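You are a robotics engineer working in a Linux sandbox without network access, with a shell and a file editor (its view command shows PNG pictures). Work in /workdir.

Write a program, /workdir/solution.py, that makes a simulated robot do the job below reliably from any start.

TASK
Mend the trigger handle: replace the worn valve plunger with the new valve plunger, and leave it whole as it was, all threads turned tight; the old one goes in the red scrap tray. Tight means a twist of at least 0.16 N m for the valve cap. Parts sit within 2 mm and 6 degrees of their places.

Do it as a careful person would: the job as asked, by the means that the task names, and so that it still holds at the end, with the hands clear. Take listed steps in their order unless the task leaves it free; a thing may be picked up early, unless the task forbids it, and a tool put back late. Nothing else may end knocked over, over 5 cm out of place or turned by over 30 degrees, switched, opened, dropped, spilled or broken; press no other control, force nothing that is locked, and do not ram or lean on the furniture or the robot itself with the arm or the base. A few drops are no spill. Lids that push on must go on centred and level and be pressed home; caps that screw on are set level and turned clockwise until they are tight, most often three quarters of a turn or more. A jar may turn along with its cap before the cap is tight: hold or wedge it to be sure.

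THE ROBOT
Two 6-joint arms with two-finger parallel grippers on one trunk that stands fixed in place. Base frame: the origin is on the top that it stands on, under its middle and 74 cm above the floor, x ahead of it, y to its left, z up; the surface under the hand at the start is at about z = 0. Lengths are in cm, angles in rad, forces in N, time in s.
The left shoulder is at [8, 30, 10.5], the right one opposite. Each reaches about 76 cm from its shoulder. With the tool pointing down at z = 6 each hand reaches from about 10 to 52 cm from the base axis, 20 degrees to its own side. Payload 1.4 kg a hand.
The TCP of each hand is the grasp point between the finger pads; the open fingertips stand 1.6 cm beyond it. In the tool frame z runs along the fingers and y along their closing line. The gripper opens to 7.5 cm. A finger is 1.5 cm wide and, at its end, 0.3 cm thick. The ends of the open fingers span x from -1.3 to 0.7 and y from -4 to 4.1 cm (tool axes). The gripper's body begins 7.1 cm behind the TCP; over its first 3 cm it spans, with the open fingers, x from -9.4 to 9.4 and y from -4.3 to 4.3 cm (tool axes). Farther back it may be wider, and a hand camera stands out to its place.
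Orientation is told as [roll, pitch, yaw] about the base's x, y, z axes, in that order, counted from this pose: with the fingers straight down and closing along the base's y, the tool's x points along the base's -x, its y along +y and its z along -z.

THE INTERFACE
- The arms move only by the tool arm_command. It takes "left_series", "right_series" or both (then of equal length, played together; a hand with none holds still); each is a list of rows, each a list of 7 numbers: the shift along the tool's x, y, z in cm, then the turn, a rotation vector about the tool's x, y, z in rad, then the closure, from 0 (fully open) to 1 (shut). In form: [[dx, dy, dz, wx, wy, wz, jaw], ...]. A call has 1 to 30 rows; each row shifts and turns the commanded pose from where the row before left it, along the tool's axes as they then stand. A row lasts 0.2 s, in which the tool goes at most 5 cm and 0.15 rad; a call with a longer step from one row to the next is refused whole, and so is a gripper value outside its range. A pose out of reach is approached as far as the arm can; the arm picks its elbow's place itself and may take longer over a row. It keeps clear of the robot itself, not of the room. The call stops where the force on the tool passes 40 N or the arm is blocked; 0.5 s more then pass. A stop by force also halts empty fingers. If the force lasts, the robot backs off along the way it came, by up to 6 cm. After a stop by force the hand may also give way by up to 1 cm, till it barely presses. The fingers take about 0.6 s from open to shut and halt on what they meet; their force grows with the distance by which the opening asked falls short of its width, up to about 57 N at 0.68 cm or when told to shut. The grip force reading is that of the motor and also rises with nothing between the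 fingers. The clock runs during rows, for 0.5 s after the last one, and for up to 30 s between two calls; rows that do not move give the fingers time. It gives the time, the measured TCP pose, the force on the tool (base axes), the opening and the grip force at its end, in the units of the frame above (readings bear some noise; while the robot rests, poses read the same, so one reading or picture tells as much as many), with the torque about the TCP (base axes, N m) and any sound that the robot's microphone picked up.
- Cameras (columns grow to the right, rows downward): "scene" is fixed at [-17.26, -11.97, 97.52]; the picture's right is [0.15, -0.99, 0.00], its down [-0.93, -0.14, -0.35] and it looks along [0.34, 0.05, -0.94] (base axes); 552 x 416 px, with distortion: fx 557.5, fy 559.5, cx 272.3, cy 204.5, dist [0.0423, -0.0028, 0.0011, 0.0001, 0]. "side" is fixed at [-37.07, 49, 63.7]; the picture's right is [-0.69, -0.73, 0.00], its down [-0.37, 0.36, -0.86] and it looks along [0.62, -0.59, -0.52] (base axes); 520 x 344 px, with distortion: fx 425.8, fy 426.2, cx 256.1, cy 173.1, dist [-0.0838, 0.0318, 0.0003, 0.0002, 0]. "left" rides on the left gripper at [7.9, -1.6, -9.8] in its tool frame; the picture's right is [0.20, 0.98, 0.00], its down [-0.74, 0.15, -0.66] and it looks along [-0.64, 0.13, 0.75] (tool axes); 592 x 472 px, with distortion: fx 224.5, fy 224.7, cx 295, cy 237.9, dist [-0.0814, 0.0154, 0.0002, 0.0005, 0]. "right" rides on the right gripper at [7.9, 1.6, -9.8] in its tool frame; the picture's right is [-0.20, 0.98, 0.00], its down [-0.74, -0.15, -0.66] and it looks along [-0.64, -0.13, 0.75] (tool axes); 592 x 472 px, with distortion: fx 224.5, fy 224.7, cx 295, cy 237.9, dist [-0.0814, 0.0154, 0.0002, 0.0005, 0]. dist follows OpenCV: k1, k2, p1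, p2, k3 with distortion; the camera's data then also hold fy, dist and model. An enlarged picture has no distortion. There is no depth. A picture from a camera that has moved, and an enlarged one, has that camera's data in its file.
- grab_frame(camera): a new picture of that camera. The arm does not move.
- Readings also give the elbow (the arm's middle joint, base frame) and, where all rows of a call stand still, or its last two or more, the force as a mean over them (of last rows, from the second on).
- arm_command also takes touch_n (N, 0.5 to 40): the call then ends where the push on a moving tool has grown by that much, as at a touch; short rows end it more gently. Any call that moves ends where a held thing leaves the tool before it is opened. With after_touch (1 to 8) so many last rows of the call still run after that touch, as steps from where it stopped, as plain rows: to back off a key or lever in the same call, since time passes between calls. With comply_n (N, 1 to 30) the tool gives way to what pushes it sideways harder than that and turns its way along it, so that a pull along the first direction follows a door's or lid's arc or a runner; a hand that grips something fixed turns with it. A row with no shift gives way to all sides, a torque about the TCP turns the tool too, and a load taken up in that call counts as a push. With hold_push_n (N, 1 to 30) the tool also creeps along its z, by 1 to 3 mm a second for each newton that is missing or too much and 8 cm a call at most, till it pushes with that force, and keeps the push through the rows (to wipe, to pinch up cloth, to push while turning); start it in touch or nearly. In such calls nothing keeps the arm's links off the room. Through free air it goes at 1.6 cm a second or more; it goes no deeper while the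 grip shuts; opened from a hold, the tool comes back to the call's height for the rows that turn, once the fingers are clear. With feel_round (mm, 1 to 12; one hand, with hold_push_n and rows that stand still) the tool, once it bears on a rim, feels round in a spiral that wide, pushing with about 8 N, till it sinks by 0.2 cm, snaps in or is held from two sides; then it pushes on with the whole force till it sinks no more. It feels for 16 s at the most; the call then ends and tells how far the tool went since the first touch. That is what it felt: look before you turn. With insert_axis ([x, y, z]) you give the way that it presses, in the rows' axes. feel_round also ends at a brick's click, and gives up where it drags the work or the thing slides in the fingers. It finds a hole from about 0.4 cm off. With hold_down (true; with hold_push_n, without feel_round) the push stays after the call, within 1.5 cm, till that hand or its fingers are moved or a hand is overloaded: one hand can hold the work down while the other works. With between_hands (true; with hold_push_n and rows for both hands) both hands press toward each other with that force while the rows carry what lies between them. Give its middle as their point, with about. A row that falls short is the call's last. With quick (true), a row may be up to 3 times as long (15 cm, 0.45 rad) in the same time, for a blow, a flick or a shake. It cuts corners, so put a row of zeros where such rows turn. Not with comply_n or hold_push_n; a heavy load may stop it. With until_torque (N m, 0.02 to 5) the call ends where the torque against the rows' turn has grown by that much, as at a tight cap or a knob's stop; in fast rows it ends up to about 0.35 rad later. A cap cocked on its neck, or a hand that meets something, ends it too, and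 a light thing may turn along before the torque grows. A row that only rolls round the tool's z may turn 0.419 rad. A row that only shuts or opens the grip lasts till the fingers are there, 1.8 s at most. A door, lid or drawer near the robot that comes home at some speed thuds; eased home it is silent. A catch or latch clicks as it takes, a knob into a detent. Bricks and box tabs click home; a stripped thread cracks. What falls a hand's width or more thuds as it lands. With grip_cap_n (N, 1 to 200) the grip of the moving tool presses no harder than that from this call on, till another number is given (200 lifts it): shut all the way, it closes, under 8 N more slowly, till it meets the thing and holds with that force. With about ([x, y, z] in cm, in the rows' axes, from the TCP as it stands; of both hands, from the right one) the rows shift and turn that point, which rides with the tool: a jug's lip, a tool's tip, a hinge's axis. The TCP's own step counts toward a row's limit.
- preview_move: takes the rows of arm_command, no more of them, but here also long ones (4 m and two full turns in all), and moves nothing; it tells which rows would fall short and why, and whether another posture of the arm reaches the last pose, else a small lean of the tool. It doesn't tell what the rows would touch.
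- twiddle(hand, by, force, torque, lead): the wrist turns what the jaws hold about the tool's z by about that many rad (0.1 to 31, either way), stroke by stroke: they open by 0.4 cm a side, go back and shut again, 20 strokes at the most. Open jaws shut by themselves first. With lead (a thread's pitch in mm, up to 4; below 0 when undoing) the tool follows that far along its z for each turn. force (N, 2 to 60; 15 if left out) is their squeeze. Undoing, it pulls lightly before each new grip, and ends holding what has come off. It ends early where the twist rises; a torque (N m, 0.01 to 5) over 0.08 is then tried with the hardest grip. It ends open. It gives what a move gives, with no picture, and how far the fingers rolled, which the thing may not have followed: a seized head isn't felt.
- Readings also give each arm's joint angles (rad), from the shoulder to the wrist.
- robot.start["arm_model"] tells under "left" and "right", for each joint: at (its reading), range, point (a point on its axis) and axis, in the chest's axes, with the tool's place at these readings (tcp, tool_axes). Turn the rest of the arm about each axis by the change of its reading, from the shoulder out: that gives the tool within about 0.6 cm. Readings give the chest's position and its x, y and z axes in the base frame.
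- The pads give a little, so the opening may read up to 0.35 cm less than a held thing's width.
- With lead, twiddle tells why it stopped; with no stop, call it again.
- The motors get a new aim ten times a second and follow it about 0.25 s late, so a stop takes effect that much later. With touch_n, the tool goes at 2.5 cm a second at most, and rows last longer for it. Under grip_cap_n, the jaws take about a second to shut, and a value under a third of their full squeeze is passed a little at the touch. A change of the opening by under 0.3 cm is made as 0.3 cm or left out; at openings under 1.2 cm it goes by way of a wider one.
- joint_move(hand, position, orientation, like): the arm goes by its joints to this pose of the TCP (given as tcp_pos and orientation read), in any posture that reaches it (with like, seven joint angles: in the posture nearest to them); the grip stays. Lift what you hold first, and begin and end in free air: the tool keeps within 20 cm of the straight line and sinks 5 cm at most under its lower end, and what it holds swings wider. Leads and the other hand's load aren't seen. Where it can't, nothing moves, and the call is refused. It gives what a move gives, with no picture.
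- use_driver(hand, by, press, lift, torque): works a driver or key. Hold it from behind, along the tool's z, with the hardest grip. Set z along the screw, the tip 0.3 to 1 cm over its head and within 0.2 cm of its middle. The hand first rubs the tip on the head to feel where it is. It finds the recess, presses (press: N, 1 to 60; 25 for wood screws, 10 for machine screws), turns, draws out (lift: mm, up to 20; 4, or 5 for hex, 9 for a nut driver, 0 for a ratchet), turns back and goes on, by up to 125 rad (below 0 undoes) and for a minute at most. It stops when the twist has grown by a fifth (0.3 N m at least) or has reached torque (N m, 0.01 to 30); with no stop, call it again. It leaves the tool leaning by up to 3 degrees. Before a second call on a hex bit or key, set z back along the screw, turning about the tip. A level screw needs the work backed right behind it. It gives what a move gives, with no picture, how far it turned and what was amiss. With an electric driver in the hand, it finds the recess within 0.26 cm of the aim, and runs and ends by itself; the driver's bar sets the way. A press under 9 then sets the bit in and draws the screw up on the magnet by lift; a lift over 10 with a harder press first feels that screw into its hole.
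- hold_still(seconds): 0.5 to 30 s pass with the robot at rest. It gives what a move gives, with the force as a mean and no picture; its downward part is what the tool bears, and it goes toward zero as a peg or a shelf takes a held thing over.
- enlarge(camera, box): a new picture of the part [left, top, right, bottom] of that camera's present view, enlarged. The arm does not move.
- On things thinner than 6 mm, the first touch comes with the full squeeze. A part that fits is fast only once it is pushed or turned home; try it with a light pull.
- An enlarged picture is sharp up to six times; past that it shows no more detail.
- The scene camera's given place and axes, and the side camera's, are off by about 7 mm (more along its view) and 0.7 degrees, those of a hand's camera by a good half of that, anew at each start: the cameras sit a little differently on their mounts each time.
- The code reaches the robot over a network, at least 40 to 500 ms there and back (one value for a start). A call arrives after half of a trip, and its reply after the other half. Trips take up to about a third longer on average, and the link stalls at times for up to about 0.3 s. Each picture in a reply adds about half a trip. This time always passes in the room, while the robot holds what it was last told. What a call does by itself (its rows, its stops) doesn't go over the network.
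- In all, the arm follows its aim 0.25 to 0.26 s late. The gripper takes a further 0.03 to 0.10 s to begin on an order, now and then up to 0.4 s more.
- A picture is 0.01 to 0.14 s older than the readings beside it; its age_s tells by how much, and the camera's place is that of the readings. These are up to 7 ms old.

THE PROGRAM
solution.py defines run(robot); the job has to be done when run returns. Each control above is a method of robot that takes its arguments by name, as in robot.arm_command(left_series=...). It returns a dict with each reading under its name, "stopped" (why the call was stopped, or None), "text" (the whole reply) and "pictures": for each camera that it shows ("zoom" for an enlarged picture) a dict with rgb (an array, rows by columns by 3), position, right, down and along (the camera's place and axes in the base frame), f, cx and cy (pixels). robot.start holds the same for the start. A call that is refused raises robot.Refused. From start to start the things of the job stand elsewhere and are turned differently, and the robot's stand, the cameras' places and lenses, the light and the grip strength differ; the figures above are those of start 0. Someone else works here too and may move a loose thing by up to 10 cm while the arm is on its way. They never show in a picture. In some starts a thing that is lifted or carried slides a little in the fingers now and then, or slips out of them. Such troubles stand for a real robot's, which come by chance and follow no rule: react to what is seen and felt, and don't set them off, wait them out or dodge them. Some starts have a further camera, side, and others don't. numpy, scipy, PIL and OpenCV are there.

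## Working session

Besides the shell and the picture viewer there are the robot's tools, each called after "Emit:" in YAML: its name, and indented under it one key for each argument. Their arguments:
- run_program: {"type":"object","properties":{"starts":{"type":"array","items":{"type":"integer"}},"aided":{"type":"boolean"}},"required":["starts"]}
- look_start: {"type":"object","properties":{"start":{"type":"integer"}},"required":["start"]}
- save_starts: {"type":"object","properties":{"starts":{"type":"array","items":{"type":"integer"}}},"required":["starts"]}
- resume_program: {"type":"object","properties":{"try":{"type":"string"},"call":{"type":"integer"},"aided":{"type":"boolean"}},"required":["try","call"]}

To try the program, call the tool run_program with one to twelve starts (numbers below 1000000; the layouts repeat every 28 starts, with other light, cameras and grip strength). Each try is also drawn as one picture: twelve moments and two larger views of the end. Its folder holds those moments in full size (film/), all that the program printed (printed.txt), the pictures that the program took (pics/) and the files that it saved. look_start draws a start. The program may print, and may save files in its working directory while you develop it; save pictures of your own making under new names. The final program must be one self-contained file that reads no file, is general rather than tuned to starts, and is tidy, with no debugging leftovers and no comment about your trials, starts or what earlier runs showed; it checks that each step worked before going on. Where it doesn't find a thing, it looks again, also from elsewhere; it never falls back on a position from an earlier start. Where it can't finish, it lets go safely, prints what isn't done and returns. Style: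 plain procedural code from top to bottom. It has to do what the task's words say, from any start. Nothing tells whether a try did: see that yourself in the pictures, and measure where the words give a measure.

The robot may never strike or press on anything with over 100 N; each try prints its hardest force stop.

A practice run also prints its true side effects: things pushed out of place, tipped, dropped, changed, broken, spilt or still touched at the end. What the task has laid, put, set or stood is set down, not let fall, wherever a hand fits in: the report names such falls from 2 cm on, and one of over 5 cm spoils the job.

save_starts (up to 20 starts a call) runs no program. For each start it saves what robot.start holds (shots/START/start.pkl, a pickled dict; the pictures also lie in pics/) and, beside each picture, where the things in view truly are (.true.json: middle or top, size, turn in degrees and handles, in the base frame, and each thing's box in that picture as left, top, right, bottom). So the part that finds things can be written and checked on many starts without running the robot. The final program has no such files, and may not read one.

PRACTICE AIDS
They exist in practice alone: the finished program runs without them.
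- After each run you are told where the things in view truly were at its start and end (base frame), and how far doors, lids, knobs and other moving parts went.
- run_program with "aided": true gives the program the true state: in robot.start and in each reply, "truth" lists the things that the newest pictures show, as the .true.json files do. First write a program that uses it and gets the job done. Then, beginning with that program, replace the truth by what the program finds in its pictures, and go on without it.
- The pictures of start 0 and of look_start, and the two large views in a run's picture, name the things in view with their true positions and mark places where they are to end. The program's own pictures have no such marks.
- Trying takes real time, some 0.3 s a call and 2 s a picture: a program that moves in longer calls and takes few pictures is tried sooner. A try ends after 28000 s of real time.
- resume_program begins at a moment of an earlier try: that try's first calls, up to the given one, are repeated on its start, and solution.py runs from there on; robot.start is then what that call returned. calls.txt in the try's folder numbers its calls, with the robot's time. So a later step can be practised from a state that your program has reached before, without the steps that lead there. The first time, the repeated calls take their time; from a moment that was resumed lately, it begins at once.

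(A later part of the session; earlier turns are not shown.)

View /workdir/start0/pics/000_scene.png

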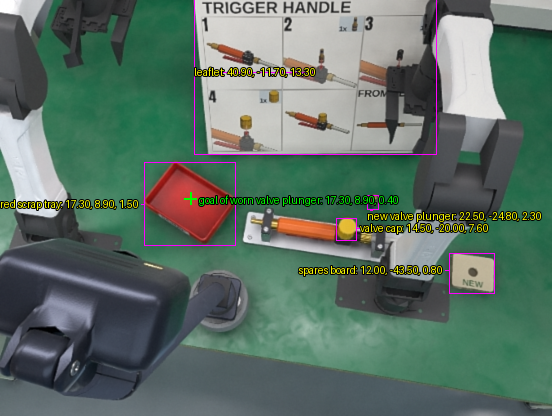

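```bash
cd /workdir; cat dev/ld.py dev/sum.py dev/t55.py dev/mv.py; cat dev/none.py; ls runs; nproc
```

```text
import glob,pickle,sys,time,os
sys.path.insert(0,'/workdir/dev');from lay import truth as TR
for _f in sorted(glob.glob('/workdir/src/*.py')): exec(compile(open(_f).read(),_f,'exec'))
np.set_printoptions(precision=2,suppress=True,linewidth=200)
def start_of(s): return pickle.load(open(f'/workdir/shots/{s}/start.pkl','rb'))
def sheet(ims,cols,out='/workdir/dev/m.png'):
    w=max(i.shape[1] for i in ims);h=max(i.shape[0] for i in ims);T=[np.pad(i,((0,h-i.shape[0]),(0,w-i.shape[1]),(0,0))) for i in ims]
    while len(T)%cols: T.append(0*T[0])
    cv2.imwrite(out,np.vstack([np.hstack(T[i:i+cols]) for i in range(0,len(T),cols)]))
def drawfit(view,model,pose,S=1):
    im=cv2.resize(view.rgb[:,:,::-1],None,fx=S,fy=S,interpolation=cv2.INTER_CUBIC).copy()
    e=model(carry(inverse(pose),view.pose[:3,3]));u,n,seen=edge_pixels(view,pose,e)
    for p,s in zip(u,seen):
        if abs(p).max()<2000: cv2.circle(im,tuple(np.round((p+.5)*S-.5).astype(int).tolist()),1,(255,0,255) if s else (0,255,255),-1)
    return im
def log_of(run):
    L=pickle.load(open(f'/workdir/runs/{run}/log.pkl','rb'))
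    for e in L:
        e['view']=SimpleNamespace(rgb=cv2.imdecode(e['jpg'],1),pose=e['pose'].copy(),lens=e['lens'],dist=e['dist'],maps=None,robot=None,grip=None,specks={})
    return L
def refine(items,model_of,g,steps,spread_g=None,rounds=5,widths=(2,1.5),extra=None):
    """items: namespaces view,image,pose,prior,spread,grain,arg ; model_of(g,arg)->model(eye). BA over dict g (keys in steps)."""
    keys=list(steps);g0=dict(g)
    for it in range(rounds):
        H=np.diag([1/steps[k]**2 for k in keys]);b=-H@np.array([g[k]-g0[k] for k in keys]);n=0;tot=0;rs=[]
        for d in items:
            m=model_of(g,d.arg);f=fit_edges(d.view,d.image,m,d.pose,d.prior,d.spread,widths,d.grain);d.pose=f.pose;d.fit=f
            if f.share<getattr(d,'least',.5): continue
            eye=carry(inverse(d.pose),d.view.pose[:3,3]);E=m(eye);u,nr,seen=edge_pixels(d.view,d.pose,E)
            ms,fo=find_edges(d.image,u,nr,E,widths[-1],d.grain);ok=fo&seen;t=u+nr*ms[:,None]
            def res(E,pose): return np.r_[((project(d.view,carry(pose,E[ok,:3]))-t[ok])*nr[ok]).sum(1)/d.grain/.5,step_of(inverse(d.prior)@pose)/d.spread]
            r=res(E,d.pose);Jg=[]
            for k in keys:
                E2=model_of({**g,k:g[k]+1e-4},d.arg)(eye)
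                Jg.append((res(E2,d.pose)-r)/1e-4 if len(E2)==len(E) else 0*r)
            Jg=np.array(Jg).T;Jp=np.array([(res(E,d.pose@nudge(s))-r)/1e-4 for s in 1e-4*np.eye(6)]).T
            K=np.eye(len(MIXES))[E[ok,9].astype(int)];nb=len(MIXES)
            Jp=np.vstack([np.c_[Jp,np.vstack([K,np.zeros((6,nb))])],np.c_[np.zeros((nb,6)),2*np.eye(nb)]]);Jg=np.vstack([Jg,np.zeros((nb,len(keys)))]);r=np.r_[r,np.zeros(nb)]
            w=np.r_[1/np.sqrt(1+(r[:ok.sum()]/1.0)**2),np.ones(6+nb)];Jg*=w[:,None];Jp*=w[:,None];r=r*w
            Q=lambda X:X-Jp@np.linalg.lstsq(Jp,X,rcond=None)[0]
            H+=Jg.T@Q(Jg);b-=Jg.T@Q(r);n+=1;tot+=f.share
        dx=np.linalg.solve(H,b)
        for k,v in zip(keys,dx): g[k]+=v
        print(it,n,round(tot/max(n,1),3),'maxstep',np.abs(dx).max().round(3),flush=True)
    print({k:round(float(v),3) for k,v in g.items()});print('sd',dict(zip(keys,np.sqrt(np.diag(np.linalg.inv(H))).round(3).tolist())))
    return g
def recal(run,s,verbose=False):
    """calibrate again from a log, as the program would; returns arm, other, handle, log"""
    L=log_of(run);h=L[0]['cam'];st=start_of(s);a=make_arm(st,h);o=make_arm(st,'left' if h=='right' else 'right');cam0=a.camera;H=L[0]['places']['handle'];exp=step_of(H)[[0,1,5]];S=[];pics=[st['pictures'][h]]
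    for e in L:
        if e['tag']!='cal' or e['box']: continue
        v=e['view'];a.angles=e['angles'];a.heading=e['heading'];pics.append({**pics[0],'rgb':v.rgb});F=fit_fingers(pics,cam0)
        if not S: a.camera=inverse(F.pose)
        v.pose=tool_now(a)@a.camera;v.robot=robot_depth(v,[a,o]);guess=H
        if len(S)<2:
            place,score=locate([v],HANDLE_PROBES,.6,guess[:2,3],8);guess=flat(*place) if score>.4 else guess
        f=fit_handle(v,guess,rough=len(S)<4)
        if f:
            if verbose: print('   ',round(f.share,2),round(F.share,2),step_of(inverse(guess@frame(9*UP))@f.pose@frame(9*UP))*[1,1,1,57,57,57])
            S.append(make_sighting(a,v,f));a.true,a.camera,H,ms=solve_calibration(a,S,F,exp)
    print(run,len(S),np.degrees(a.read.zero-a.true.zero).round(1),step_of(a.true.tool@inverse(a.read.tool)).round(3),step_of(H)[[0,1,5]],TR(s)['valve cap']['centre'],ms.round(1))
    for e in L:
        a.angles=e['angles'];a.heading=e['heading'];a.gap=e['gap'];e['view'].pose=tool_now(a)@a.camera;e['view'].robot=robot_depth(e['view'],[a,o]);e['tool']=tool_now(a)
    return a,o,H,L
def job_of(run,call):
    d=pickle.load(open(f'/workdir/runs/{run}/job_{call}.pkl','rb'));return SimpleNamespace(robot=SimpleNamespace(start=d.pop('start')),**d)
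def rooms_of(job,q,gap=None):
    c,r=arm_spheres(job.arm,q,job.arm.gap if gap is None else gap)
    return {n:(round(float((box_distance(b,c)[0]-r).min()),1),int((box_distance(b,c)[0]-r).argmin())) for n,(m,b) in obstacles(job).items()}
import sys,glob,re
for d in sorted(glob.glob(f'/workdir/runs/{sys.argv[1]}_*'),key=lambda d:int(d.split('start')[1])):
    try: T=open(d+'/trace.txt').read().split('\n')
    except Exception: print(d,'no trace');continue
    n=lambda p:sum(bool(re.search(p,l)) for l in T)
    print(d.split('/')[-1],T[-2][:16],'stir',n(r'\] *stir'),'none',n('NONE'),'resync',n('RESYNC'),'!!',n('!!'),'search',n('> search'),[l.split('->')[1].strip() for l in T if re.search(r'\] *screw_down',l)],open(d+'/printed.txt').read()[-200:].strip())
exec(open('/workdir/dev/ld.py').read())
TN={'cap':'valve cap','spring':'valve spring','new plunger':'new valve plunger','worn plunger':'worn valve plunger'}
L=log_of('028_start13');ims=[];rng=np.random.default_rng(1)
for e in L:
    if e['tag'].startswith('L'):
        n=e['tag'][2:];v=e['view'];v.grip=e['camera'],e['gap'];spot=e['places'][n][:3,3]+rng.normal(size=3)*[.4,.4,0];t0=time.time()
        f=fit_fallen(v,n,spot);t1=time.time()-t0;ax=f.pose[:3,2];mid=carry(f.pose,PARTS[n].height/2*UP)
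        opp=max([g.share for g in f.all if g.pose[:3,2]@ax<-.9]+[0]);oth=max([g.share for g in f.all if abs(g.pose[:3,2]@ax)<.9]+[0])
        up=on_level(v,project(v,mid),PARTS[n].height/2)[0]*[1,1,0];u=fit_part(v,n,frame(up),np.array([.6,.6,.3,.02,.02]))
        print(e['call'],n,f'share {f.share:.2f} opp {opp:.2f} other {oth:.2f} upright {u and round(u.share,2)}',mid,round(np.degrees(np.arctan2(ax[1],ax[0]))),round(t1,1))
        ims.append(cv2.resize(drawfit(v,lambda eye:fallen_edges(n,eye),f.pose)[36:436,96:496],None,fx=.72,fy=.72,interpolation=cv2.INTER_AREA))
sheet(ims,6)
import pickle,sys,numpy as np
np.set_printoptions(precision=2,suppress=True,linewidth=220)
M=pickle.load(open(f'/workdir/runs/{sys.argv[1]}/moves.pkl','rb'))
for m in M:
    if int(sys.argv[2])<=m['call']<=int(sys.argv[3]): print(m['call'],round(m['clock'],1),m['tag'][-30:],m['tool'][:3,3],(m['slack']*1e3).round().astype(int),'F',m['F'],'T',m['T'],m['gap'],m['held'])

003_start6
004_start0
005_start0
005_start13
005_start22
006_start13
007_start13
008_start13
009_start13
010_start13
011_start13
012_start0
012_start12
012_start18
012_start22
012_start26
012_start5
013_start0
013_start13
013_start22
014_start0
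015_start0
016_start0
017_start0
017_start13
017_start18
017_start22
018_start1
018_start10
018_start11
018_start13
018_start2
018_start3
018_start4
018_start5
018_start6
018_start7
018_start8
018_start9
019_start7
020_start7
021_start124
021_start154
021_start183
021_start212
021_start241
021_start271
021_start300
021_start329
021_start359
021_start446
021_start62
021_start91
022_start91
023_start91
024_start241
025_start212
026_start329
027_start13
028_start13
2
```

```bash
cd /workdir; for r in 021_start212 021_start241 024_start241 025_start212; do echo == $r; tail -n 14 runs/$r/trace.txt | cut -c1-230; done; echo; tail -n 25 runs/021_start91/trace.txt | cut -c1-200
```

```text
== 021_start212
[160s c69]  fit cap share 0.90 n 143 at [ 39.09 -24.23   9.72] tilt[0.2 0.8] d [-0.03  0.04  0.14] 
[160s c69] unscrew  -> None 
[160s c69] > park cap
[165s c70]  travel  -> None tcp [15.85  0.14  7.86] tilt[-0.1  0.5] slack [  2  14  20 -11  -2  19] gap 2.88 foot [15.83  0.21  5.1 ] tilt[0.6 0. ]
[165s c71]  crowded [16.  0.  0.] -> False 
[165s c72]  fit cap share 0.88 n 142 at [15.81  0.14  5.1 ] tilt[ 0.4 -0.4] d [-0.02 -0.07 -0.  ] 
[170s c75]  settle 0.15 2 -> 0.21 tcp [15.89 -0.09  3.33] tilt[ 0.  -0.4] slack [ -2 -33   4 -29   6  -1] gap 2.88 foot [15.86 -0.13  0.57] tilt[0.2 0.5]
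[174s c78]  lower 0.70 -0.70 -> 0.50 tcp [15.95  0.05  3.27] tilt[ 0.2 -0. ] slack [ -1  26  36 -52  15  11] gap 2.88 foot [15.93  0.03  0.5 ] tilt[0.1 0. ]
[178s c81] park cap -> None 
[178s c81] > take_from_valve spring
[183s c83]  travel  -> None tcp [ 38.99 -24.46  11.92] tilt[-0.4 -0.7] slack [  3  18 -21   9   4   0] gap 3.48
[191s c90]  settle  -> 0.20 tcp [ 39.2  -24.18   9.27] tilt[ 0.3 -0. ] slack [ -3   9 -18  10  -2  -1] gap 3.48
[196s c92] Not done: the spring slipped out of the fingers
[196s c92] END
== 021_start241
[192s c90]  close_on spring 3.00 -> True tcp [14.64 19.91 12.13] tilt[-0.1  0. ] slack [  3   0 -19  10   4  -7] gap 1.28 foot [14.67 19.92  9.25] tilt[-0.1 -0.5]
[192s c90] take_from_valve spring -> None 
[192s c90] > park spring
[201s c91]  travel  -> None tcp [23.76 31.86  8.31] tilt[ 0.1 -0.5] slack [ -8  17  14 -23 -14 -19] gap 1.28 foot [23.79 31.87  5.43] tilt[-0.1 -0. ]
[201s c92]  crowded [24. 32.  0.] -> False 
[201s c93]  fit spring share 0.79 n 109 at [23.86 31.84  5.36] tilt[-0.4 -0.2] d [ 0.07 -0.03 -0.07] 
[208s c96]  settle 0.15 2 -> 0.13 tcp [23.96 32.16  3.65] tilt[-0.3 -0.6] slack [  9 -21 -19  13  -3  -1] gap 1.28 foot [24.04 32.13  0.7 ] tilt[ 0.1 -0.1]
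[213s c101]  lower 0.70 -0.70 -> -0.31 tcp [24.17 32.02  2.64] tilt[ 0.2 -0.7] slack [  2  17  25 -26 -12 -12] gap 1.28 foot [24.28 31.98 -0.31] tilt[-0.5  0.1]
[218s c104] park spring -> None 
[218s c104] > take_from_valve worn plunger
[221s c106]  travel  -> None tcp [14.55 19.75 12.83] tilt[-0.2 -0.8] slack [ 12 -16 -20  14  -1  24] gap 2.98
[225s c108]  settle  -> 0.04 tcp [14.63 19.85  8.83] tilt[0.  0.1] slack [ -7 -21  20  -8   7 -17] gap 2.98
[228s c110] Not done: the worn plunger slipped out of the fingers
[228s c110] END
== 024_start241
[226s c104] restored, off by [ -9.35 -11.91   0.9 ]
[227s c110] 0.4 tcp [14.68 20.    9.38] tilt[-0.1 -0.5] slack [  4 -16 -21  10  16  -3] gap 0.86 [-2.6 -2.1 -4.6] None 0.1
[228s c111] 0.8 tcp [14.62 19.97  9.64] tilt[-0.3 -0. ] slack [ 12   2 -22  11  17  16] gap 0.77 [-1.1  4.4 -4.6] None 26.5
[229s c112] 1.2 tcp [14.63 20.   10.1 ] tilt[ 0.4 -0.5] slack [  8 -10 -26  14  15 -13] gap 0.77 [-0.2  0.2 -4.9] None 26.7
[231s c113] 1.6 tcp [14.66 19.98 10.39] tilt[-0.3  0.2] slack [ -2   4 -23  12  16  18] gap 0.77 [-3.9  2.5 -3.3] None 26.5
[232s c114] 2.0 tcp [14.62 20.02 10.96] tilt[ 0.4 -0.5] slack [  9  -8 -25  12  14  -9] gap 0.77 [ 0.9  1.6 -4.9] None 26.3
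[232s c115] 2.4 tcp [14.6  20.   11.24] tilt[-0.1 -0. ] slack [  3  12 -24  12  15 -15] gap 0.77 [-4.   2.3 -5.1] None 26.8
[234s c116] 2.8 tcp [14.6  19.94 11.61] tilt[-0.3  0.1] slack [  9   6 -23  12  16   3] gap 0.77 [-3.1  3.9 -5. ] None 26.8
[234s c117] 3.2 tcp [14.68 19.93 12.19] tilt[ 0.6 -0.4] slack [  6 -13 -21  13  12  16] gap 0.77 [ 1.4  2.1 -4.8] None 26.8
[236s c118] 3.6 tcp [14.7  19.88 12.45] tilt[ 0.1 -0.1] slack [  7   7 -21  15 -10 -13] gap 0.77 [-1.1  4.  -4.5] None 26.8
[236s c119] 4.0 tcp [14.76 19.85 12.9 ] tilt[ 0.2 -0.4] slack [  0 -17 -20  16  -7  21] gap 0.77 [-1.4 -0.7 -3.8] None 26.3
[236s c120]  TRUE [14.8, 19.9, 10.3] tilt 1 z [8.0, 12.5]
[236s c120] END
== 025_start212
[193s c81] restored, off by [ 22.5  -24.21   0.62]
[194s c92] 0.4 tcp [ 39.22 -24.22   9.64] tilt[ 0.2 -0. ] slack [  4   4 -18   9  -1  -1] gap 1.32 [-6.2 -1.2 -3.2] None 11.7
[195s c93] 0.8 tcp [ 39.23 -24.22   9.93] tilt[ 0.3 -0. ] slack [ -1  -4 -23  14   7  -9] gap 1.32 [-4.7 -1.3 -4.5] None 11.3
[196s c94] 1.2 tcp [ 39.2  -24.26  10.33] tilt[ 0.3 -0.1] slack [  4   2 -25  15   6  -5] gap 1.32 [-5.  -0.6 -3.3] None 11.2
[197s c95] 1.6 tcp [ 39.27 -24.17  10.87] tilt[0.4 0. ] slack [ -1  18 -19  11  -1   2] gap 1.36 [-7.9 -0.9 -3.6] None 0.0
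[199s c96] 2.0 tcp [ 39.33 -24.27  11.27] tilt[0.6 0. ] slack [0 0 0 0 0 0] gap 0.0 [-0.2 -1.1  0.3] stopped in row 2 (right hand): the held thing left the tool; the commanded pose is now the measured one 12.3
[200s c97] 2.4 tcp [ 39.2  -24.29  11.66] tilt[ 0.2 -0.1] slack [  0  19 -19   8   0   3] gap 0.0 [-9.5 -1.7 -4. ] None 12.0
[201s c98] 2.8 tcp [ 39.22 -24.32  12.05] tilt[ 0.2 -0.1] slack [ -2  19 -19   9   0   5] gap 0.0 [-9.2 -2.2 -4.1] None 12.2
[202s c99] 3.2 tcp [ 39.23 -24.22  12.44] tilt[ 0.1 -0.1] slack [  3  16 -16   7   0   6] gap 0.0 [-9.2 -2.6 -3.6] None 11.4
[203s c100] 3.6 tcp [ 39.19 -24.19  12.75] tilt[ 0.2 -0.1] slack [ -2  13 -24  13   0   3] gap 0.0 [-6.8 -1.3 -4.3] None 12.5
[204s c101] 4.0 tcp [ 39.29 -24.21  13.24] tilt[ 0.2 -0.1] slack [  4  16 -15   8   0   0] gap 0.0 [-9.  -2.7 -3.2] None 12.1
[204s c102] TRUE [39.2, -24.4, 7.5] tilt 0 z [6.2, 8.8] TRUE [39.2, -24.4, 6.3] tilt 0 z [4.0, 8.5]
[204s c102] END

[154s c55]  roll_round 6.57 -1.50 1.50 0.03 -> True tcp [ 39.32 -24.26   9.59] tilt[ 0.4 -0. ] slack [  5 -23  15 -10 -14 -25] gap 2.91
[158s c58]  fit cap share 0.93 n 148 at [ 39.56 -24.17  10.14] tilt[0.3 0.4] d [-0.05 -0.02  0.4 ] 
[158s c58] unscrew  -> None 
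[158s c58] > park cap
[163s c59]  travel  -> None tcp [33.89 -7.56  7.16] tilt[ 1.  -0.1] slack [ -5  16 -33   0  15  19] gap 2.91 foot [33.89 -7.56  4.66] tilt[ 0.2 -0.1]
[163s c60]  crowded [34. -8.  0.] -> False 
[163s c61]  fit cap share 0.86 n 138 at [33.89 -7.56  4.66] tilt[ 0.2 -0. ] d [ 0.    0.   -0.01] 
[168s c63]  RESYNC
[170s c65]   RESYNC
[173s c67]   RESYNC
[173s c67]  settle 0.15 2 -> 1.16 tcp [33.39 -8.15  4.19] tilt[ 0.2 -0.7] slack [0 0 0 0 0 0] gap 2.91 foot [33.35 -8.17  1.68] tilt[1.1 0.5]
[174s c68]  lower 0.70 -0.70 -> 1.49 tcp [33.43 -8.22  4.  ] tilt[ 0.1 -0.9] slack [ -6  30  46 -65  16 -20] gap 2.91 foot [33.39 -8.25  1.49] tilt[1.2 0.7]
[180s c71] park cap -> None 
[180s c71] > take_from_valve spring
[184s c73]  travel  -> None tcp [ 39.32 -24.48  11.85] tilt[-0.4 -0.4] slack [  3 -30  15  16 -16 -13] gap 3.5
[191s c78]  settle  -> 0.06 tcp [ 39.24 -24.18   9.13] tilt[-0.2 -0.1] slack [ -8 -32  25 -17  -6  -2] gap 3.5
[198s c81]  close_on spring 3.00 -> False tcp [ 39.25 -24.16  12.05] tilt[-0.1 -0.2] slack [  1 -26 -23  15  -8  -4] gap 3.5
[199s c82]  travel  -> None tcp [ 39.24 -24.2   12.3 ] tilt[0.3 0.1] slack [ -6 -22 -22   9 -18  -3] gap 3.5
[209s c89]  settle  -> 0.06 tcp [ 39.33 -24.22   9.13] tilt[ 0.1 -0. ] slack [ -4 -21  13   1  -4   1] gap 3.5
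[216s c92]  close_on spring 3.00 -> False tcp [ 39.37 -24.16  12.14] tilt[ 0.1 -0.1] slack [ -2 -16 -20  13  -5  -3] gap 3.53
[218s c93]  travel  -> None tcp [ 39.37 -24.1   12.17] tilt[0.1 0.2] slack [  1 -23  17   6 -14  -9] gap 3.53
[227s c100]  settle  -> 0.09 tcp [ 39.36 -24.27   9.09] tilt[ 0.2 -0.2] slack [ -1  -5 -17   8   8  -1] gap 3.53
[234s c103]  close_on spring 3.00 -> False tcp [ 39.42 -24.34  11.87] tilt[ 0.2 -0.2] slack [ -3 -20 -25  21   8  -5] gap 3.5
[234s c103] Not done: the spring could not be drawn out
[234s c103] END
```

```bash
cd /workdir; cut -c1-190 runs/021_start329/trace.txt | grep -v "twist_now\|roll_round\|travel" | head -120; ls dev/x*.py; cat dev/x3.py dev/x4.py 2>/dev/null | head -60
```

```text
[0s c0]  {'leaflet': array([ 44.8 , -26.6 ,  -1.61]), 'handle': array([ 14.2 , -19.8 ,  -1.63]), 'tray': array([15.2 ,  6.67, -1.64])}
[36s c18] cal right [-0.  -0.1 -0.4 -1.8  2.3  1.3] H [ 14.6  -19.71  -1.58] [2.  1.7 3.  3.6 2.6 2.9 2.4 1.9 1.7] 
[36s c18] > search new plunger
[42s c19]  lookout [ 23.09 -56.6    0.  ] -> True 
[42s c20]   fit new plunger share 0.90 n 152 at [ 22.9  -57.89   0.42] tilt[-0.   0.8] d [-0.19 -1.29  0.42] 
[42s c20]  sight new plunger -> True 
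[42s c20] search new plunger -> None 
[42s c20] > unscrew 
[42s c20]  stroke_range  -> (-1.50, 1.50) 
[51s c23]  settle 0.12 3 -> 0.12 tcp [ 14.54 -19.61   8.88] tilt[-0.2 -0.1] slack [ -6  -7  13 -16  11   5] gap 5.01
[69s c29]  settle 0.12 3 -> 0.11 tcp [ 14.56 -19.79   9.04] tilt[ 0.1 -0. ] slack [-3 -4 14 14 -7 25] gap 4.79
[87s c35]  settle 0.12 3 -> 0.12 tcp [ 14.52 -19.66   9.16] tilt[-0.4 -0.1] slack [ -7 -11  19   9  -5  21] gap 4.76
[106s c41]  settle 0.12 3 -> 0.06 tcp [ 14.57 -19.72   9.14] tilt[-0.3 -0.2] slack [ -4 -14  18   9  -6  20] gap 4.79
[125s c47]  settle 0.12 3 -> 0.16 tcp [ 14.54 -19.7    9.13] tilt[ 0.2 -0.1] slack [-8 -9 11 16 -8 22] gap 4.79
[144s c54]  settle 0.12 3 -> 0.02 tcp [ 14.59 -19.7    9.36] tilt[-0.5 -0.2] slack [ -2   2   8 -15  -2   5] gap 4.79
[162s c60]  settle 0.12 3 -> 0.08 tcp [ 14.53 -19.72   9.44] tilt[-0.3 -0.3] slack [ -7 -11  16   7  -7  25] gap 4.79
[174s c65]  fit cap share 0.94 n 154 at [ 14.72 -19.85   9.52] tilt[-0.5  0.5] d [ 0.03 -0.07  0.11] 
[174s c65] unscrew  -> None 
[174s c65] > park cap
[183s c67]  crowded [ 22. -44.   0.] -> False 
[183s c68]  fit cap share 0.97 n 158 at [ 22.28 -44.28   5.69] tilt[-0.6  1.2] d [-0. -0. -0.] 
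[189s c70]  settle 0.15 2 -> 0.10 tcp [ 22.   -44.13   3.45] tilt[ 0.8 -0.8] slack [ -4   9 -19 -17 -12  -7] gap 2.88 foot [ 22.   -44.11   0.66] tilt[-0.1  0.4]
[192s c73]  lower 0.70 -0.70 -> 0.40 tcp [ 21.94 -44.07   3.19] tilt[ 0.7 -0.4] slack [  4  25  27 -40 -16  21] gap 2.88 foot [ 21.94 -44.03   0.4 ] tilt[-0.  0.]
[198s c76] park cap -> None 
[198s c76] > take_from_valve spring
[212s c84]  settle  -> 0.02 tcp [ 14.6  -19.72   9.12] tilt[-0.1  0. ] slack [ 3  4  2  7  6 -1] gap 3.42
[218s c87]   fit spring share 0.62 n 101 at [ 14.6  -19.7    9.02] tilt[0.1 0.7] d [ 0.05  0.03 -0.08] 
[218s c87]  close_on spring 3.00 -> True tcp [ 14.53 -19.74  12.03] tilt[-0.3 -0.2] slack [ -8  -5 -20   9   5 -19] gap 1.29 foot [ 14.6  -19.7    9.02] tilt[0.1 0.7]
[218s c87] take_from_valve spring -> None 
[218s c87] > park spring
[223s c89]  crowded [24. -8.  0.] -> False 
[223s c90]  fit spring share 0.73 n 120 at [24.09 -7.76  5.27] tilt[-0.1 -0.2] d [ 0.01  0.01 -0.  ] 
[229s c92]  settle 0.15 2 -> 0.07 tcp [23.96 -8.17  3.73] tilt[-0.7  0.3] slack [ -2   5  17 -13  -9  -7] gap 1.29 foot [23.98 -8.07  0.71] tilt[ 0. -0.]
[236s c97]  lower 0.70 -0.70 -> -0.26 tcp [23.86 -8.06  2.75] tilt[-0.5  0.6] slack [  0  21  21 -33 -11  -1] gap 1.29 foot [23.89 -7.95 -0.26] tilt[-0.2 -0.3]
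[243s c101] park spring -> None 
[243s c101] > take_from_valve worn plunger
[256s c110]  settle  -> 0.09 tcp [ 14.66 -19.78   8.84] tilt[ 0.  -0.1] slack [ 8 -4  3 -1  0  8] gap 2.86
[261s c113]   fit worn plunger share 0.75 n 94 at [ 14.67 -19.8    7.7 ] tilt[1.  0.5] d [-0.02  0.02 -0.07] 
[261s c113]  close_on worn plunger 3.85 -> True tcp [ 14.68 -19.82  12.6 ] tilt[-0.1 -0.1] slack [  0   0 -19  13   2 -10] gap 0.76 foot [ 14.67 -19.8    7.7 ] tilt[1.  0.5]
[261s c113] take_from_valve worn plunger -> None 
[261s c113] > scrap worn plunger
[276s c123]  lower 1.20 -1.50 0.40 -> -0.31 tcp [15.6   6.5   4.99] tilt[0.6 0.3] slack [  2  16  21 -35  13  11] gap 0.76 foot [15.65  6.56  0.09] tilt[0.1 0.2]
[283s c127] scrap worn plunger -> None 
[283s c127] > take_from_bench new plunger
[292s c130]   fit new plunger share 0.90 n 152 at [ 22.87 -57.85   0.48] tilt[-0.2  1. ] d [-0.03  0.04  0.06] 
[292s c130]  sight new plunger -> True 
[295s c132]   fit new plunger share 0.94 n 158 at [ 22.97 -57.72   0.5 ] tilt[-0.2  0.5] d [0.1  0.13 0.02] 
[295s c132]  sight new plunger -> True 
[299s c134]  settle 0.08 -> 0.07 tcp [ 22.92 -57.78   5.34] tilt[-0.1  0.2] slack [  6  16  22 -22 -21   6] gap 3.16
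[305s c137]   fit new plunger share 0.96 n 117 at [ 23.09 -57.74   5.59] tilt[-0.1 -0.2] d [ 0.01 -0.01  0.04] 
[305s c137]  close_on new plunger 5.30 -> True tcp [ 23.04 -57.71  10.24] tilt[-0.5  1.1] slack [ -4 -36  -5   7 -19   4] gap 0.76 foot [ 23.09 -57.74   5.59] tilt[-0.1 -0.2]
[305s c137] take_from_bench new plunger -> None 
[305s c137] > insert new plunger
[310s c139]  fit new plunger share 0.96 n 117 at [ 14.51 -19.59   8.02] tilt[ 0.1 -0.7] d [-0.01 -0.    0.01] 
[314s c141]  settle 0.05 -> 0.04 tcp [ 14.59 -19.71  12.1 ] tilt[-1.2 -0.6] slack [  4 -16  16 -23   9   9] gap 0.76 foot [ 14.6  -19.67   7.47] tilt[ 0.2 -0. ]
[330s c154]  lower 3.45 -0.40 -> -0.05 tcp [ 14.62 -19.73   8.59] tilt[-0.8 -0.7] slack [  0  14  28 -35   4   6] gap 0.76 foot [ 14.66 -19.7    3.95] tilt[-0.2 -0. ]
[335s c157] insert new plunger -> None 
[335s c157] > take_from_bench spring
[339s c160]   fit spring share 0.71 n 52 at [23.97 -8.08 -0.1 ] tilt[-0.9 -0.6] d [ 0.08 -0.13  0.16] 
[339s c160]  sight spring -> True 
[344s c162]   fit spring share 0.71 n 111 at [24.01 -8.09 -0.19] tilt[-0.9 -0.6] d [ 0.04 -0.01 -0.09] 
[344s c162]  sight spring -> True 
[350s c165]  settle 0.08 -> 0.06 tcp [24.04 -8.08  2.65] tilt[-0.2  0.1] slack [  3 -20  17 -10   3   4] gap 3.67
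[356s c168]   fit spring share 0.82 n 114 at [23.78 -8.28  4.7 ] tilt[-0.3  0.2] d [0.01 0.01 0.02] 
[356s c168]  close_on spring 5.30 -> True tcp [23.81 -8.26  7.52] tilt[-0.7 -0.7] slack [ -3 -21 -25  15   2 -13] gap 1.23 foot [23.78 -8.28  4.7 ] tilt[-0.3  0.2]
[356s c168] take_from_bench spring -> None 
[356s c168] > insert spring
[361s c170]  fit spring share 0.62 n 84 at [ 14.23 -19.8    9.07] tilt[0.4 0.1] d [ 0.04  0.02 -0.04] 
[370s c175]  settle 0.05 -> 0.03 tcp [ 14.65 -19.74  11.66] tilt[-1.6 -0.4] slack [  6   2 -12  -2   2   0] gap 1.23 foot [ 14.62 -19.72   8.8 ] tilt[0.2 0. ]
[374s c178]  lower 2.60 -0.40 -> 2.17 tcp [ 14.61 -19.79  11.23] tilt[-1.4 -0.5] slack [  5  12  33 -39  13  14] gap 1.23 foot [ 14.6  -19.78   8.36] tilt[-0.1  0.1]
[378s c180]   lower 1.72 1.47 -> 2.13 tcp [ 14.61 -19.8   11.19] tilt[-1.1 -0.4] slack [  3  16  39 -45  11  14] gap 1.23 foot [ 14.61 -19.78   8.33] tilt[-0.3 -0. ]
[383s c182]   lower 1.72 1.47 -> 2.13 tcp [ 14.56 -19.76  11.19] tilt[-1.8 -0.3] slack [ 12  -2  42 -48  20  21] gap 1.23 foot [ 14.53 -19.74   8.33] tilt[ 0.3 -0.1]
[383s c182]  stir 2.17 -> 2.13 tcp [ 14.56 -19.76  11.19] tilt[-1.8 -0.3] slack [ 12  -2  42 -48  20  21] gap 1.23 foot [ 14.53 -19.74   8.33] tilt[ 0.3 -0.1]
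[385s c185]  fit spring share 0.80 n 107 at [ 14.69 -19.63   9.31] tilt[-0.2 -0.2] d [-0.   -0.    0.03] 
[394s c190]  settle 0.05 -> 0.05 tcp [ 14.6  -19.72  11.61] tilt[-1.8 -0.6] slack [  8 -13   3  -9   7   1] gap 1.23 foot [ 14.56 -19.71   8.77] tilt[0.1 0.1]
[398s c193]  lower 2.60 -0.40 -> 2.17 tcp [ 14.5  -19.78  11.21] tilt[-1.8 -0.6] slack [ -2  12  36 -45   2   6] gap 1.23 foot [ 14.46 -19.78   8.37] tilt[0.1 0. ]
[402s c195]   lower 1.72 1.47 -> 2.10 tcp [ 14.47 -19.84  11.14] tilt[-1.9 -0.9] slack [ -5  11  42 -53   0   0] gap 1.26 foot [ 14.43 -19.85   8.3 ] tilt[0.2 0.3]
[407s c197]   lower 1.72 1.47 -> 2.09 tcp [ 14.45 -19.86  11.13] tilt[-1.4 -0.7] slack [ -7  20  38 -49   7 -18] gap 1.26 foot [ 14.43 -19.86   8.29] tilt[-0.3  0.1]
[407s c197]  stir 2.17 -> 2.09 tcp [ 14.45 -19.86  11.13] tilt[-1.4 -0.7] slack [ -7  20  38 -49   7 -18] gap 1.26 foot [ 14.43 -19.86   8.29] tilt[-0.3  0.1]
[410s c200]  fit spring share 0.75 n 95 at [ 14.66 -19.64   9.28] tilt[-1.7 -2.1] d [0.06 0.07 0.06] 
[420s c206]  settle 0.05 -> 0.03 tcp [ 14.66 -19.69  11.55] tilt[-3.6 -2.7] slack [ -5 -11  10 -21  12   2] gap 1.26 foot [ 14.6  -19.71   8.77] tilt[0.1 0.1]
[433s c216]  lower 2.60 -0.40 -> -0.14 tcp [ 14.67 -19.67   8.84] tilt[-3.4 -2.5] slack [  5   8  28 -30   2 -10] gap 1.26 foot [ 14.62 -19.69   6.06] tilt[-0.1 -0.1]
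[438s c219] insert spring -> None 
[438s c219] > take_from_bench cap
[444s c222]   fit cap share 0.81 n 142 at [ 21.77 -43.98   0.53] tilt[0.1 0.8] d [-0.17  0.05  0.13] 
[444s c222]  sight cap -> True 
[448s c224]   fit cap share 0.95 n 165 at [ 21.94 -43.97   0.43] tilt[-0.1  0.5] d [ 0.18  0.01 -0.1 ] 
[448s c224]  sight cap -> True 
[453s c227]  settle 0.08 -> 0.08 tcp [ 21.97 -43.94   3.27] tilt[-0.  -0.1] slack [-5  1 -9  4 -6  5] gap 5.35
[459s c230]   fit cap share 0.95 n 155 at [ 22.06 -43.93   5.54] tilt[0.2 0.2] d [-0.01  0.03  0.01] 
[459s c230]  close_on cap 5.30 -> True tcp [ 22.08 -43.97   8.4 ] tilt[-0.2  0.1] slack [ -3 -21 -17  14  -5  -6] gap 2.88 foot [ 22.06 -43.93   5.54] tilt[0.2 0.2]
[459s c230] take_from_bench cap -> None 
[459s c230] > insert cap
[465s c232]  fit cap share 0.91 n 147 at [ 14.49 -19.75   9.07] tilt[ 0.6 -0.1] d [-0.03 -0.02 -0.19] 
[472s c237]  settle 0.05 -> 0.04 tcp [ 14.66 -19.69  12.12] tilt[ 0.  -0.1] slack [-3 -6 -6 13 15 -3] gap 2.86 foot [ 14.59 -19.72   9.07] tilt[0.  0.2]
[485s c247]  lower 2.50 -0.40 -> 0.02 tcp [ 14.69 -19.63   9.67] tilt[0.1 0.1] slack [ -1  -8  27 -38  17   4] gap 2.86 foot [ 14.63 -19.65   6.62] tilt[ 0. -0.]
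[490s c250] insert cap -> None 
[490s c250] > screw_down 
[490s c250]  stroke_range  -> (-1.50, 1.50) 
[499s c255]  settle 0.12 3 -> 0.09 tcp [ 14.55 -19.72   9.43] tilt[-0.2 -0. ] slack [-15   1   6  -8   5 -23] gap 4.87
[524s c267]  settle 0.12 3 -> 0.10 tcp [ 14.61 -19.79   9.36] tilt[-0.4  0. ] slack [ 10  -2   2 -11 -12  12] gap 4.79
[544s c276]  settle 0.12 3 -> 0.08 tcp [ 14.6  -19.67   9.24] tilt[-0.3 -0.2] slack [  9 -17  19  10  11 -20] gap 4.82
[568s c287]  settle 0.12 3 -> 0.10 tcp [ 14.51 -19.69   9.24] tilt[-0.2 -0. ] slack [ -7   2   4 -15   5  -3] gap 4.79
[588s c296]  settle 0.12 3 -> 0.07 tcp [ 14.61 -19.76   9.16] tilt[0.  0.3] slack [  4  -6  17   5   6 -21] gap 4.79
[610s c305]  settle 0.12 3 -> 0.02 tcp [ 14.62 -19.71   9.01] tilt[-0.1  0. ] slack [  4 -10  18   6  15 -19] gap 4.79
[630s c314]  settle 0.12 3 -> 0.06 tcp [ 14.61 -19.77   8.93] tilt[-0.2 -0.1] slack [  6 -11  19   3   7 -18] gap 4.79
[644s c322] screw_down  -> 19.00 
[646s c323] END
dev/x1.py
dev/x2.py
dev/x3.py
dev/x4.py
dev/x5.py
def _run(robot):
    job=restore(robot,'018_start7',110);arm=job.arm
    for q in([.1,.4,1.15,1.3,1.55,0],[.1,.4,1.15,1.45,1.55,0],[.1,.4,1.15,1.45,1.55,.96],[-.43,.4,1.15,1.45,1.55,.96],[-.43,.4,1.15,1.36,1.55,.96],[-.43,.6,.9,1.36,1.55,.96],[-.43,.75,.7,1.36,1.55,.96],[-.43,.85,.55,1.36,1.55,.96],[-.43,.85,.55,1.36,1.55,0],[-.1,.85,.55,1.36,1.55,0],[-.1,.85,.55,1.36,1.55,.96],[-.1,.9,.45,1.36,1.55,.96]):
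        follow(job,through([arm.angles,np.array(q)],.1),free=False);print(q,arm.angles,(slack_of(arm)*1e3).round(),tool_now(arm)[:3,3],arm.force,arm.torque,DEV.reply['stopped'])
def _run(robot):
    a=robot.start['left_finger_gap']<2;run_name,j,c=('021_start241',104,109) if a else ('021_start212',81,91)
    job=restore(robot,run_name,j);catch_up(job,run_name,c);arm=job.arm;arm.held=None
    line=tool_now(arm)
    for h in np.arange(.4,4.1,.4):
        straight(job,raised(line,h),free=False);print(round(h,1),state(job),arm.force,DEV.reply['stopped'],DEV.reply[arm.hand+'_gripper_force'])
    look_closely(job,job.valve+8*UP,8);print(true_of('spring'),true_of('worn plunger'))
```

```bash
cd /workdir; python dev/sum.py 018; python dev/sum.py 021; grep -h "lower.*-0.40 ->" runs/018_*/trace.txt runs/021_*/trace.txt | awk '{print $3,$4,$7}' | sort | uniq -c | sort -k3,3n -k4,4n | awk '{printf "%s:%s(x%s) ", $3,$4,$1} END{print ""}'
```

```text
018_start1 [559s c296] END stir 0 none 2 resync 2 !! 0 search 1 ['19.00'] 
018_start2 [591s c296] END stir 0 none 0 resync 0 !! 0 search 1 ['19.00'] 
018_start3 [528s c287] END stir 0 none 0 resync 0 !! 0 search 1 ['19.00'] 
018_start4 [554s c270] END stir 0 none 0 resync 0 !! 0 search 1 ['19.00'] 
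018_start5 [537s c290] END stir 0 none 0 resync 0 !! 0 search 1 ['19.00'] 
018_start6 [0s c0]  END stir 0 none 0 resync 0 !! 0 search 0 [] Not done: the arm found no free way
018_start7 [568s c301] END stir 1 none 0 resync 1 !! 0 search 1 ['19.00'] 
018_start8 [510s c292] END stir 0 none 0 resync 0 !! 0 search 1 ['19.00'] 
018_start9 [627s c289] END stir 0 none 4 resync 0 !! 0 search 1 ['19.00'] 
018_start10 [257s c87] END stir 0 none 0 resync 0 !! 0 search 1 [] Not done: there is no bare place for the cap
018_start11 [531s c278] END stir 0 none 0 resync 0 !! 0 search 1 ['19.00'] 
018_start13 [577s c305] END stir 0 none 1 resync 1 !! 0 search 1 ['19.00'] 
021_start62 [562s c297] END stir 0 none 5 resync 0 !! 0 search 1 ['19.00'] 
021_start91 [234s c103] END stir 0 none 0 resync 3 !! 0 search 1 [] Not done: the spring could not be drawn out
021_start124 [25s c12] END stir 0 none 0 resync 0 !! 0 search 1 [] Not done: the hand has no room to turn the cap
021_start154 [626s c288] END stir 0 none 1 resync 0 !! 0 search 1 ['19.00'] 
021_start183 [582s c294] END stir 0 none 2 resync 0 !! 0 search 1 ['19.00'] 
021_start212 [196s c92] END stir 0 none 0 resync 0 !! 0 search 1 [] Not done: the spring slipped out of the fingers
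021_start241 [228s c110] END stir 0 none 1 resync 0 !! 0 search 1 [] Not done: the worn plunger slipped out of the fingers
021_start271 [587s c279] END stir 0 none 0 resync 0 !! 0 search 1 ['19.00'] 
021_start300 [551s c298] END stir 0 none 0 resync 0 !! 0 search 1 ['19.00'] 
021_start329 [646s c323] END stir 2 none 0 resync 0 !! 0 search 1 ['19.00'] 
021_start359 [234s c121] END stir 0 none 0 resync 0 !! 0 search 1 [] Not done: the arm found no free way
021_start446 [413s c215] END stir 0 none 1 resync 0 !! 0 search 1 [] Not done: the arm found no free way
2.50:-0.02(x1) 2.50:0.00(x2) 2.50:0.02(x3) 2.50:0.03(x1) 2.50:0.04(x1) 2.50:0.05(x1) 2.50:0.06(x2) 2.50:0.07(x3) 2.50:0.08(x1) 2.50:0.13(x1) 2.60:-0.15(x1) 2.60:-0.14(x3) 2.60:-0.13(x1) 2.60:-0.09(x3) 2.60:-0.08(x2) 2.60:-0.07(x1) 2.60:-0.06(x2) 2.60:-0.05(x2) 2.60:-0.00(x1) 2.60:0.17(x1) 2.60:2.17(x2) 3.45:-0.17(x2) 3.45:-0.13(x1) 3.45:-0.12(x1) 3.45:-0.11(x1) 3.45:-0.09(x1) 3.45:-0.07(x1) 3.45:-0.06(x1) 3.45:-0.05(x1) 3.45:-0.04(x2) 3.45:-0.03(x1) 3.45:-0.02(x3) 3.45:-0.00(x1) 3.45:0.03(x1) 3.45:2.91(x1) 
```

```bash
cd /workdir; python dev/mv.py 021_start91 52 60; python dev/mv.py 021_start212 62 69; cat dev/x2.py | head -30; cat runs/022_start91/printed.txt | cut -c1-200| head -30; cat runs/023_start91/printed.txt | cut -c1-200| head -40
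```

```text
52 140.1 unscrew [ 39.49 -24.2    9.5 ] [ 10 -22 -16 -11  17  14] F [ 0.6 -0.2 -1.9] T [0.08 0.13 0.08] 4.8 None
53 146.1 unscrew/roll_round [ 39.35 -24.29   9.35] [ -4 -29  20 -15   8  19] F [8.  0.5 2.5] T [0.07 0.06 0.09] 4.8 None
54 148.0 unscrew [ 39.35 -24.28   9.26] [ -3 -25  11  -7  10  11] F [3.9 1.8 0. ] T [-0.08  0.04  0.11] 2.91 None
55 154.1 unscrew/roll_round [ 39.32 -24.26   9.59] [  5 -23  15 -10 -14 -25] F [7.2 1.2 1.6] T [-0.1   0.04 -0.07] 2.91 None
56 155.6 unscrew [ 39.71 -24.2   10.96] [ -3 -26 -18  14 -11  -9] F [ 0.6  0.6 -3.7] T [-0.04 -0.07 -0.05] 2.91 None
57 157.5 unscrew [ 39.57 -24.16  12.64] [  4  15 -23  17 -14   8] F [-5.4 -3.5 -4. ] T [-0.04 -0.06  0.03] 2.91 cap
59 162.7 park/travel [33.89 -7.56  7.16] [ -5  16 -33   0  15  19] F [-3.4 -2.8 -0.9] T [0.01 0.13 0.1 ] 2.91 cap
62 142.5 unscrew [ 39.27 -24.21   9.5 ] [  9  -5   6  -5  20 -19] F [ 0.9 -1.9 -0.8] T [ 0.03 -0.01 -0.12] 2.88 None
63 143.7 unscrew [ 39.29 -24.21   9.54] [  5  -5   5  -4  12 -17] F [ 1.  -0.7  0.1] T [ 0.05  0.04 -0.07] 4.8 None
64 149.6 unscrew/roll_round [ 39.13 -24.18   9.38] [ -4 -26  16 -13   4  21] F [7.5 0.1 2.2] T [0.02 0.06 0.07] 4.8 None
65 151.2 unscrew [ 39.22 -24.14   9.4 ] [ -5 -22  11  -7   4   4] F [7.1 1.8 1.9] T [-0.09  0.09  0.02] 2.88 None
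66 157.0 unscrew/roll_round [ 39.23 -24.19   9.45] [  8 -27  14  -5  -5 -30] F [6.9 1.4 1.8] T [ 0.02  0.01 -0.08] 2.88 None
67 158.2 unscrew [ 39.32 -24.2   10.52] [  0 -24 -20  13  -4 -12] F [-0.4  0.6 -3.4] T [ 0.02 -0.08 -0.07] 2.88 None
68 160.0 unscrew [ 39.12 -24.26  12.47] [  4 -19 -20  11  11  -8] F [-1.8 -1.6 -4.2] T [ 0.11 -0.05  0.03] 2.88 cap
def _run(robot):
    job=restore(robot,'014_start0',89);arm=job.arm
    spot=np.array([-2.,-20,0]);ways=stances(job,arm.hold,spot,CARRY,[]);pose=ways[0][1]
    tool=pose@inverse(arm.hold);travel(job,leaned(arm,raised(tool,CARRY)))
    straight(job, raised(tool, 0.7));P(state(job))
    settle(job, raised(tool, 0.7), 0.15, 2)
    for z in (3,5,7):
        straight(job,raised(tool,z),free=False);P(z,state(job),arm.torque)
    r=job.robot.joint_move(hand=arm.hand,position=DEV.reply['right_tcp_pos'],orientation=DEV.reply['right_orientation'],like=DEV.reply['right_joint angles']);take_readings(arm,r);arm.command=arm.tcp;P('jm',state(job))
    for z in (6,5,7):
        straight(job,raised(tool,z),free=False);P(z,state(job),arm.torque)
    print([k for k in r])
[ 39.28 -24.22   0.  ] tcp [ 39.35 -24.26   9.59] tilt[ 0.5 -0. ] slack [  6 -23  15  -9 -14 -24] gap 2.91
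tcp [ 39.36 -24.21   9.54] tilt[ 0.4 -0.1] slack [ 3 -1 -6 -2 -1  8] gap 2.91
0.25 tcp [ 39.5  -24.06  10.15] tilt[1.2 0.2] slack [  8 -25 -21  14 -11  12] gap 2.91
0.5 tcp [ 39.36 -24.11  10.13] tilt[0.8 0. ] slack [  5  -5 -22  15 -12 -15] gap 2.91
0.75 tcp [ 39.58 -24.13  10.69] tilt[1.1 0.3] slack [  2  -1 -16  10 -10  10] gap 2.91
1.0 tcp [ 39.18 -24.32  10.51] tilt[ 0.3 -0.1] slack [ 7 -6 16 12 -1 15] gap 2.91
1.25 tcp [ 39.7  -24.08  11.51] tilt[1.3 0.3] slack [  2 -11  -2   2  -5 -11] gap 2.91
1.5 tcp [ 39.58 -24.17  11.41] tilt[1.1 0.1] slack [  5 -28  33 -14  -7 -15] gap 2.91
TRUE [39.2, -24.4, 7.5] tilt 0 z [6.2, 8.8] TRUE [39.5, -24.3, 10.3] tilt 0 z [8.7, 12.0]
1.75 tcp [ 39.24 -24.27  11.34] tilt[0.3 0. ] slack [ -3 -29  20   9 -10 -11] gap 2.91
2.0 tcp [ 39.54 -24.22  11.94] tilt[1.4 0.1] slack [  6 -24 -21  14   2   4] gap 2.91
2.25 tcp [ 39.58 -24.16  12.13] tilt[1.2 0.3] slack [  1  10 -17  15 -10  -4] gap 2.91
TRUE [39.2, -24.4, 7.5] tilt 0 z [6.2, 8.8] TRUE [39.6, -24.3, 11.3] tilt 1 z [9.6, 12.9]
2.5 tcp [ 39.19 -24.28  12.01] tilt[ 0. -0.] slack [ 7 13 -7  8 -3  5] gap 2.91
2.75 tcp [ 39.49 -24.3   12.42] tilt[1. 0.] slack [  2 -15 -26  17  10   9] gap 2.91
3.0 tcp [ 39.6  -24.16  12.85] tilt[1.1 0.2] slack [  6 -21 -17  13  -5 -16] gap 2.91
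3.25 tcp [ 39.32 -24.2   12.86] tilt[0.5 0.1] slack [ -4 -28   8  13  -8   2] gap 2.91
TRUE [39.2, -24.4, 7.5] tilt 0 z [6.2, 8.8] TRUE [39.3, -24.3, 11.9] tilt 0 z [10.3, 13.5]
[[ -6.84 -27.76 -30.23 -16.99 -10.96 -18.18]
 [  7.85  28.93  19.5   12.5   11.57  17.9 ]]
-1 0 [ 6. -5. -2.] [ 21. -25.  -6.]
-1 1 [ 17. -12.  -5.] [ 14. -12. -10.]
-1 2 [ 18. -11.  -5.] [ 19.  -8. -14.]
-1 3 [ 30. -11.  -5.] [ 12.  -4. -19.]
-1 4 [ 30.  -9. -16.] [ 17.  -1. -12.]
-1 5 [ 34.  -8. -24.] [ 18.   2. -10.]
-1 6 [ 39.  -7. -24.] [ 18.   8. -15.]
-1 7 [ 48.  -8. -26.] [ 14.  13. -17.]
-1 8 [ 50.  -6. -35.] [ 17.  16. -14.]
-1 9 [ 54.   2. -41.] [ 18.  14. -13.]
-1 10 [ 60.   5. -47.] [ 17.  15. -11.]
-1 11 [ 66.   7. -49.] [ 15.  19. -15.]
-1 12 [ 70.  12. -53.] [ 17.  19. -16.]
-1 13 [ 73.  22. -63.] [ 18.  14. -12.]
-1 14 [ 79.  27. -69.] [ 18.  13. -10.]
-1 15 [ 91.  27. -68.] [ 11.  20. -16.]
1 0 [ 92.  26. -67.] [  5.  14. -12.]
1 1 [ 90.  27. -68.] [ 2.  9. -7.]
1 2 [ 91.  25. -65.] [-4.  5. -4.]
1 3 [ 89.  25. -65.] [-7.  0.  1.]
1 4 [ 89.  26. -63.] [-11.  -6.   5.]
1 5 [ 88.  24. -63.] [-16.  -9.   9.]
1 6 [ 88.  25. -59.] [-21. -14.  10.]
1 7 [ 87.  23. -57.] [-25. -18.  13.]
1 8 [ 87.  16. -53.] [-30. -15.  14.]
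1 9 [ 87.  11. -45.] [-35. -16.  12.]
1 10 [ 73.  10. -43.] [-26. -20.  14.]
1 11 [ 73.   8. -38.] [-31. -22.  14.]
1 12 [ 72.  -7. -28.] [-35. -13.   9.]
1 13 [ 72. -17. -19.] [-41.  -8.   5.]
1 14 [ 66. -23. -14.] [-39.  -7.   5.]
1 15 [ 62. -29. -10.] [-40.  -5.   6.]
0.002 -1 [ 66.  18. -57.] [ 20.  11. -11.]
0.002 1 [ 48. -14. -17.] [-27. -21.  13.]
0.004 -1 [ 63.  18. -56.] [ 23.  11. -12.]
0.004 1 [ 54. -20. -15.] [-32. -15.  11.]
0.008 -1 [ 66.  18. -55.] [ 20.  11. -13.]
0.008 1 [ 53. -18. -13.] [-31. -17.   9.]
```

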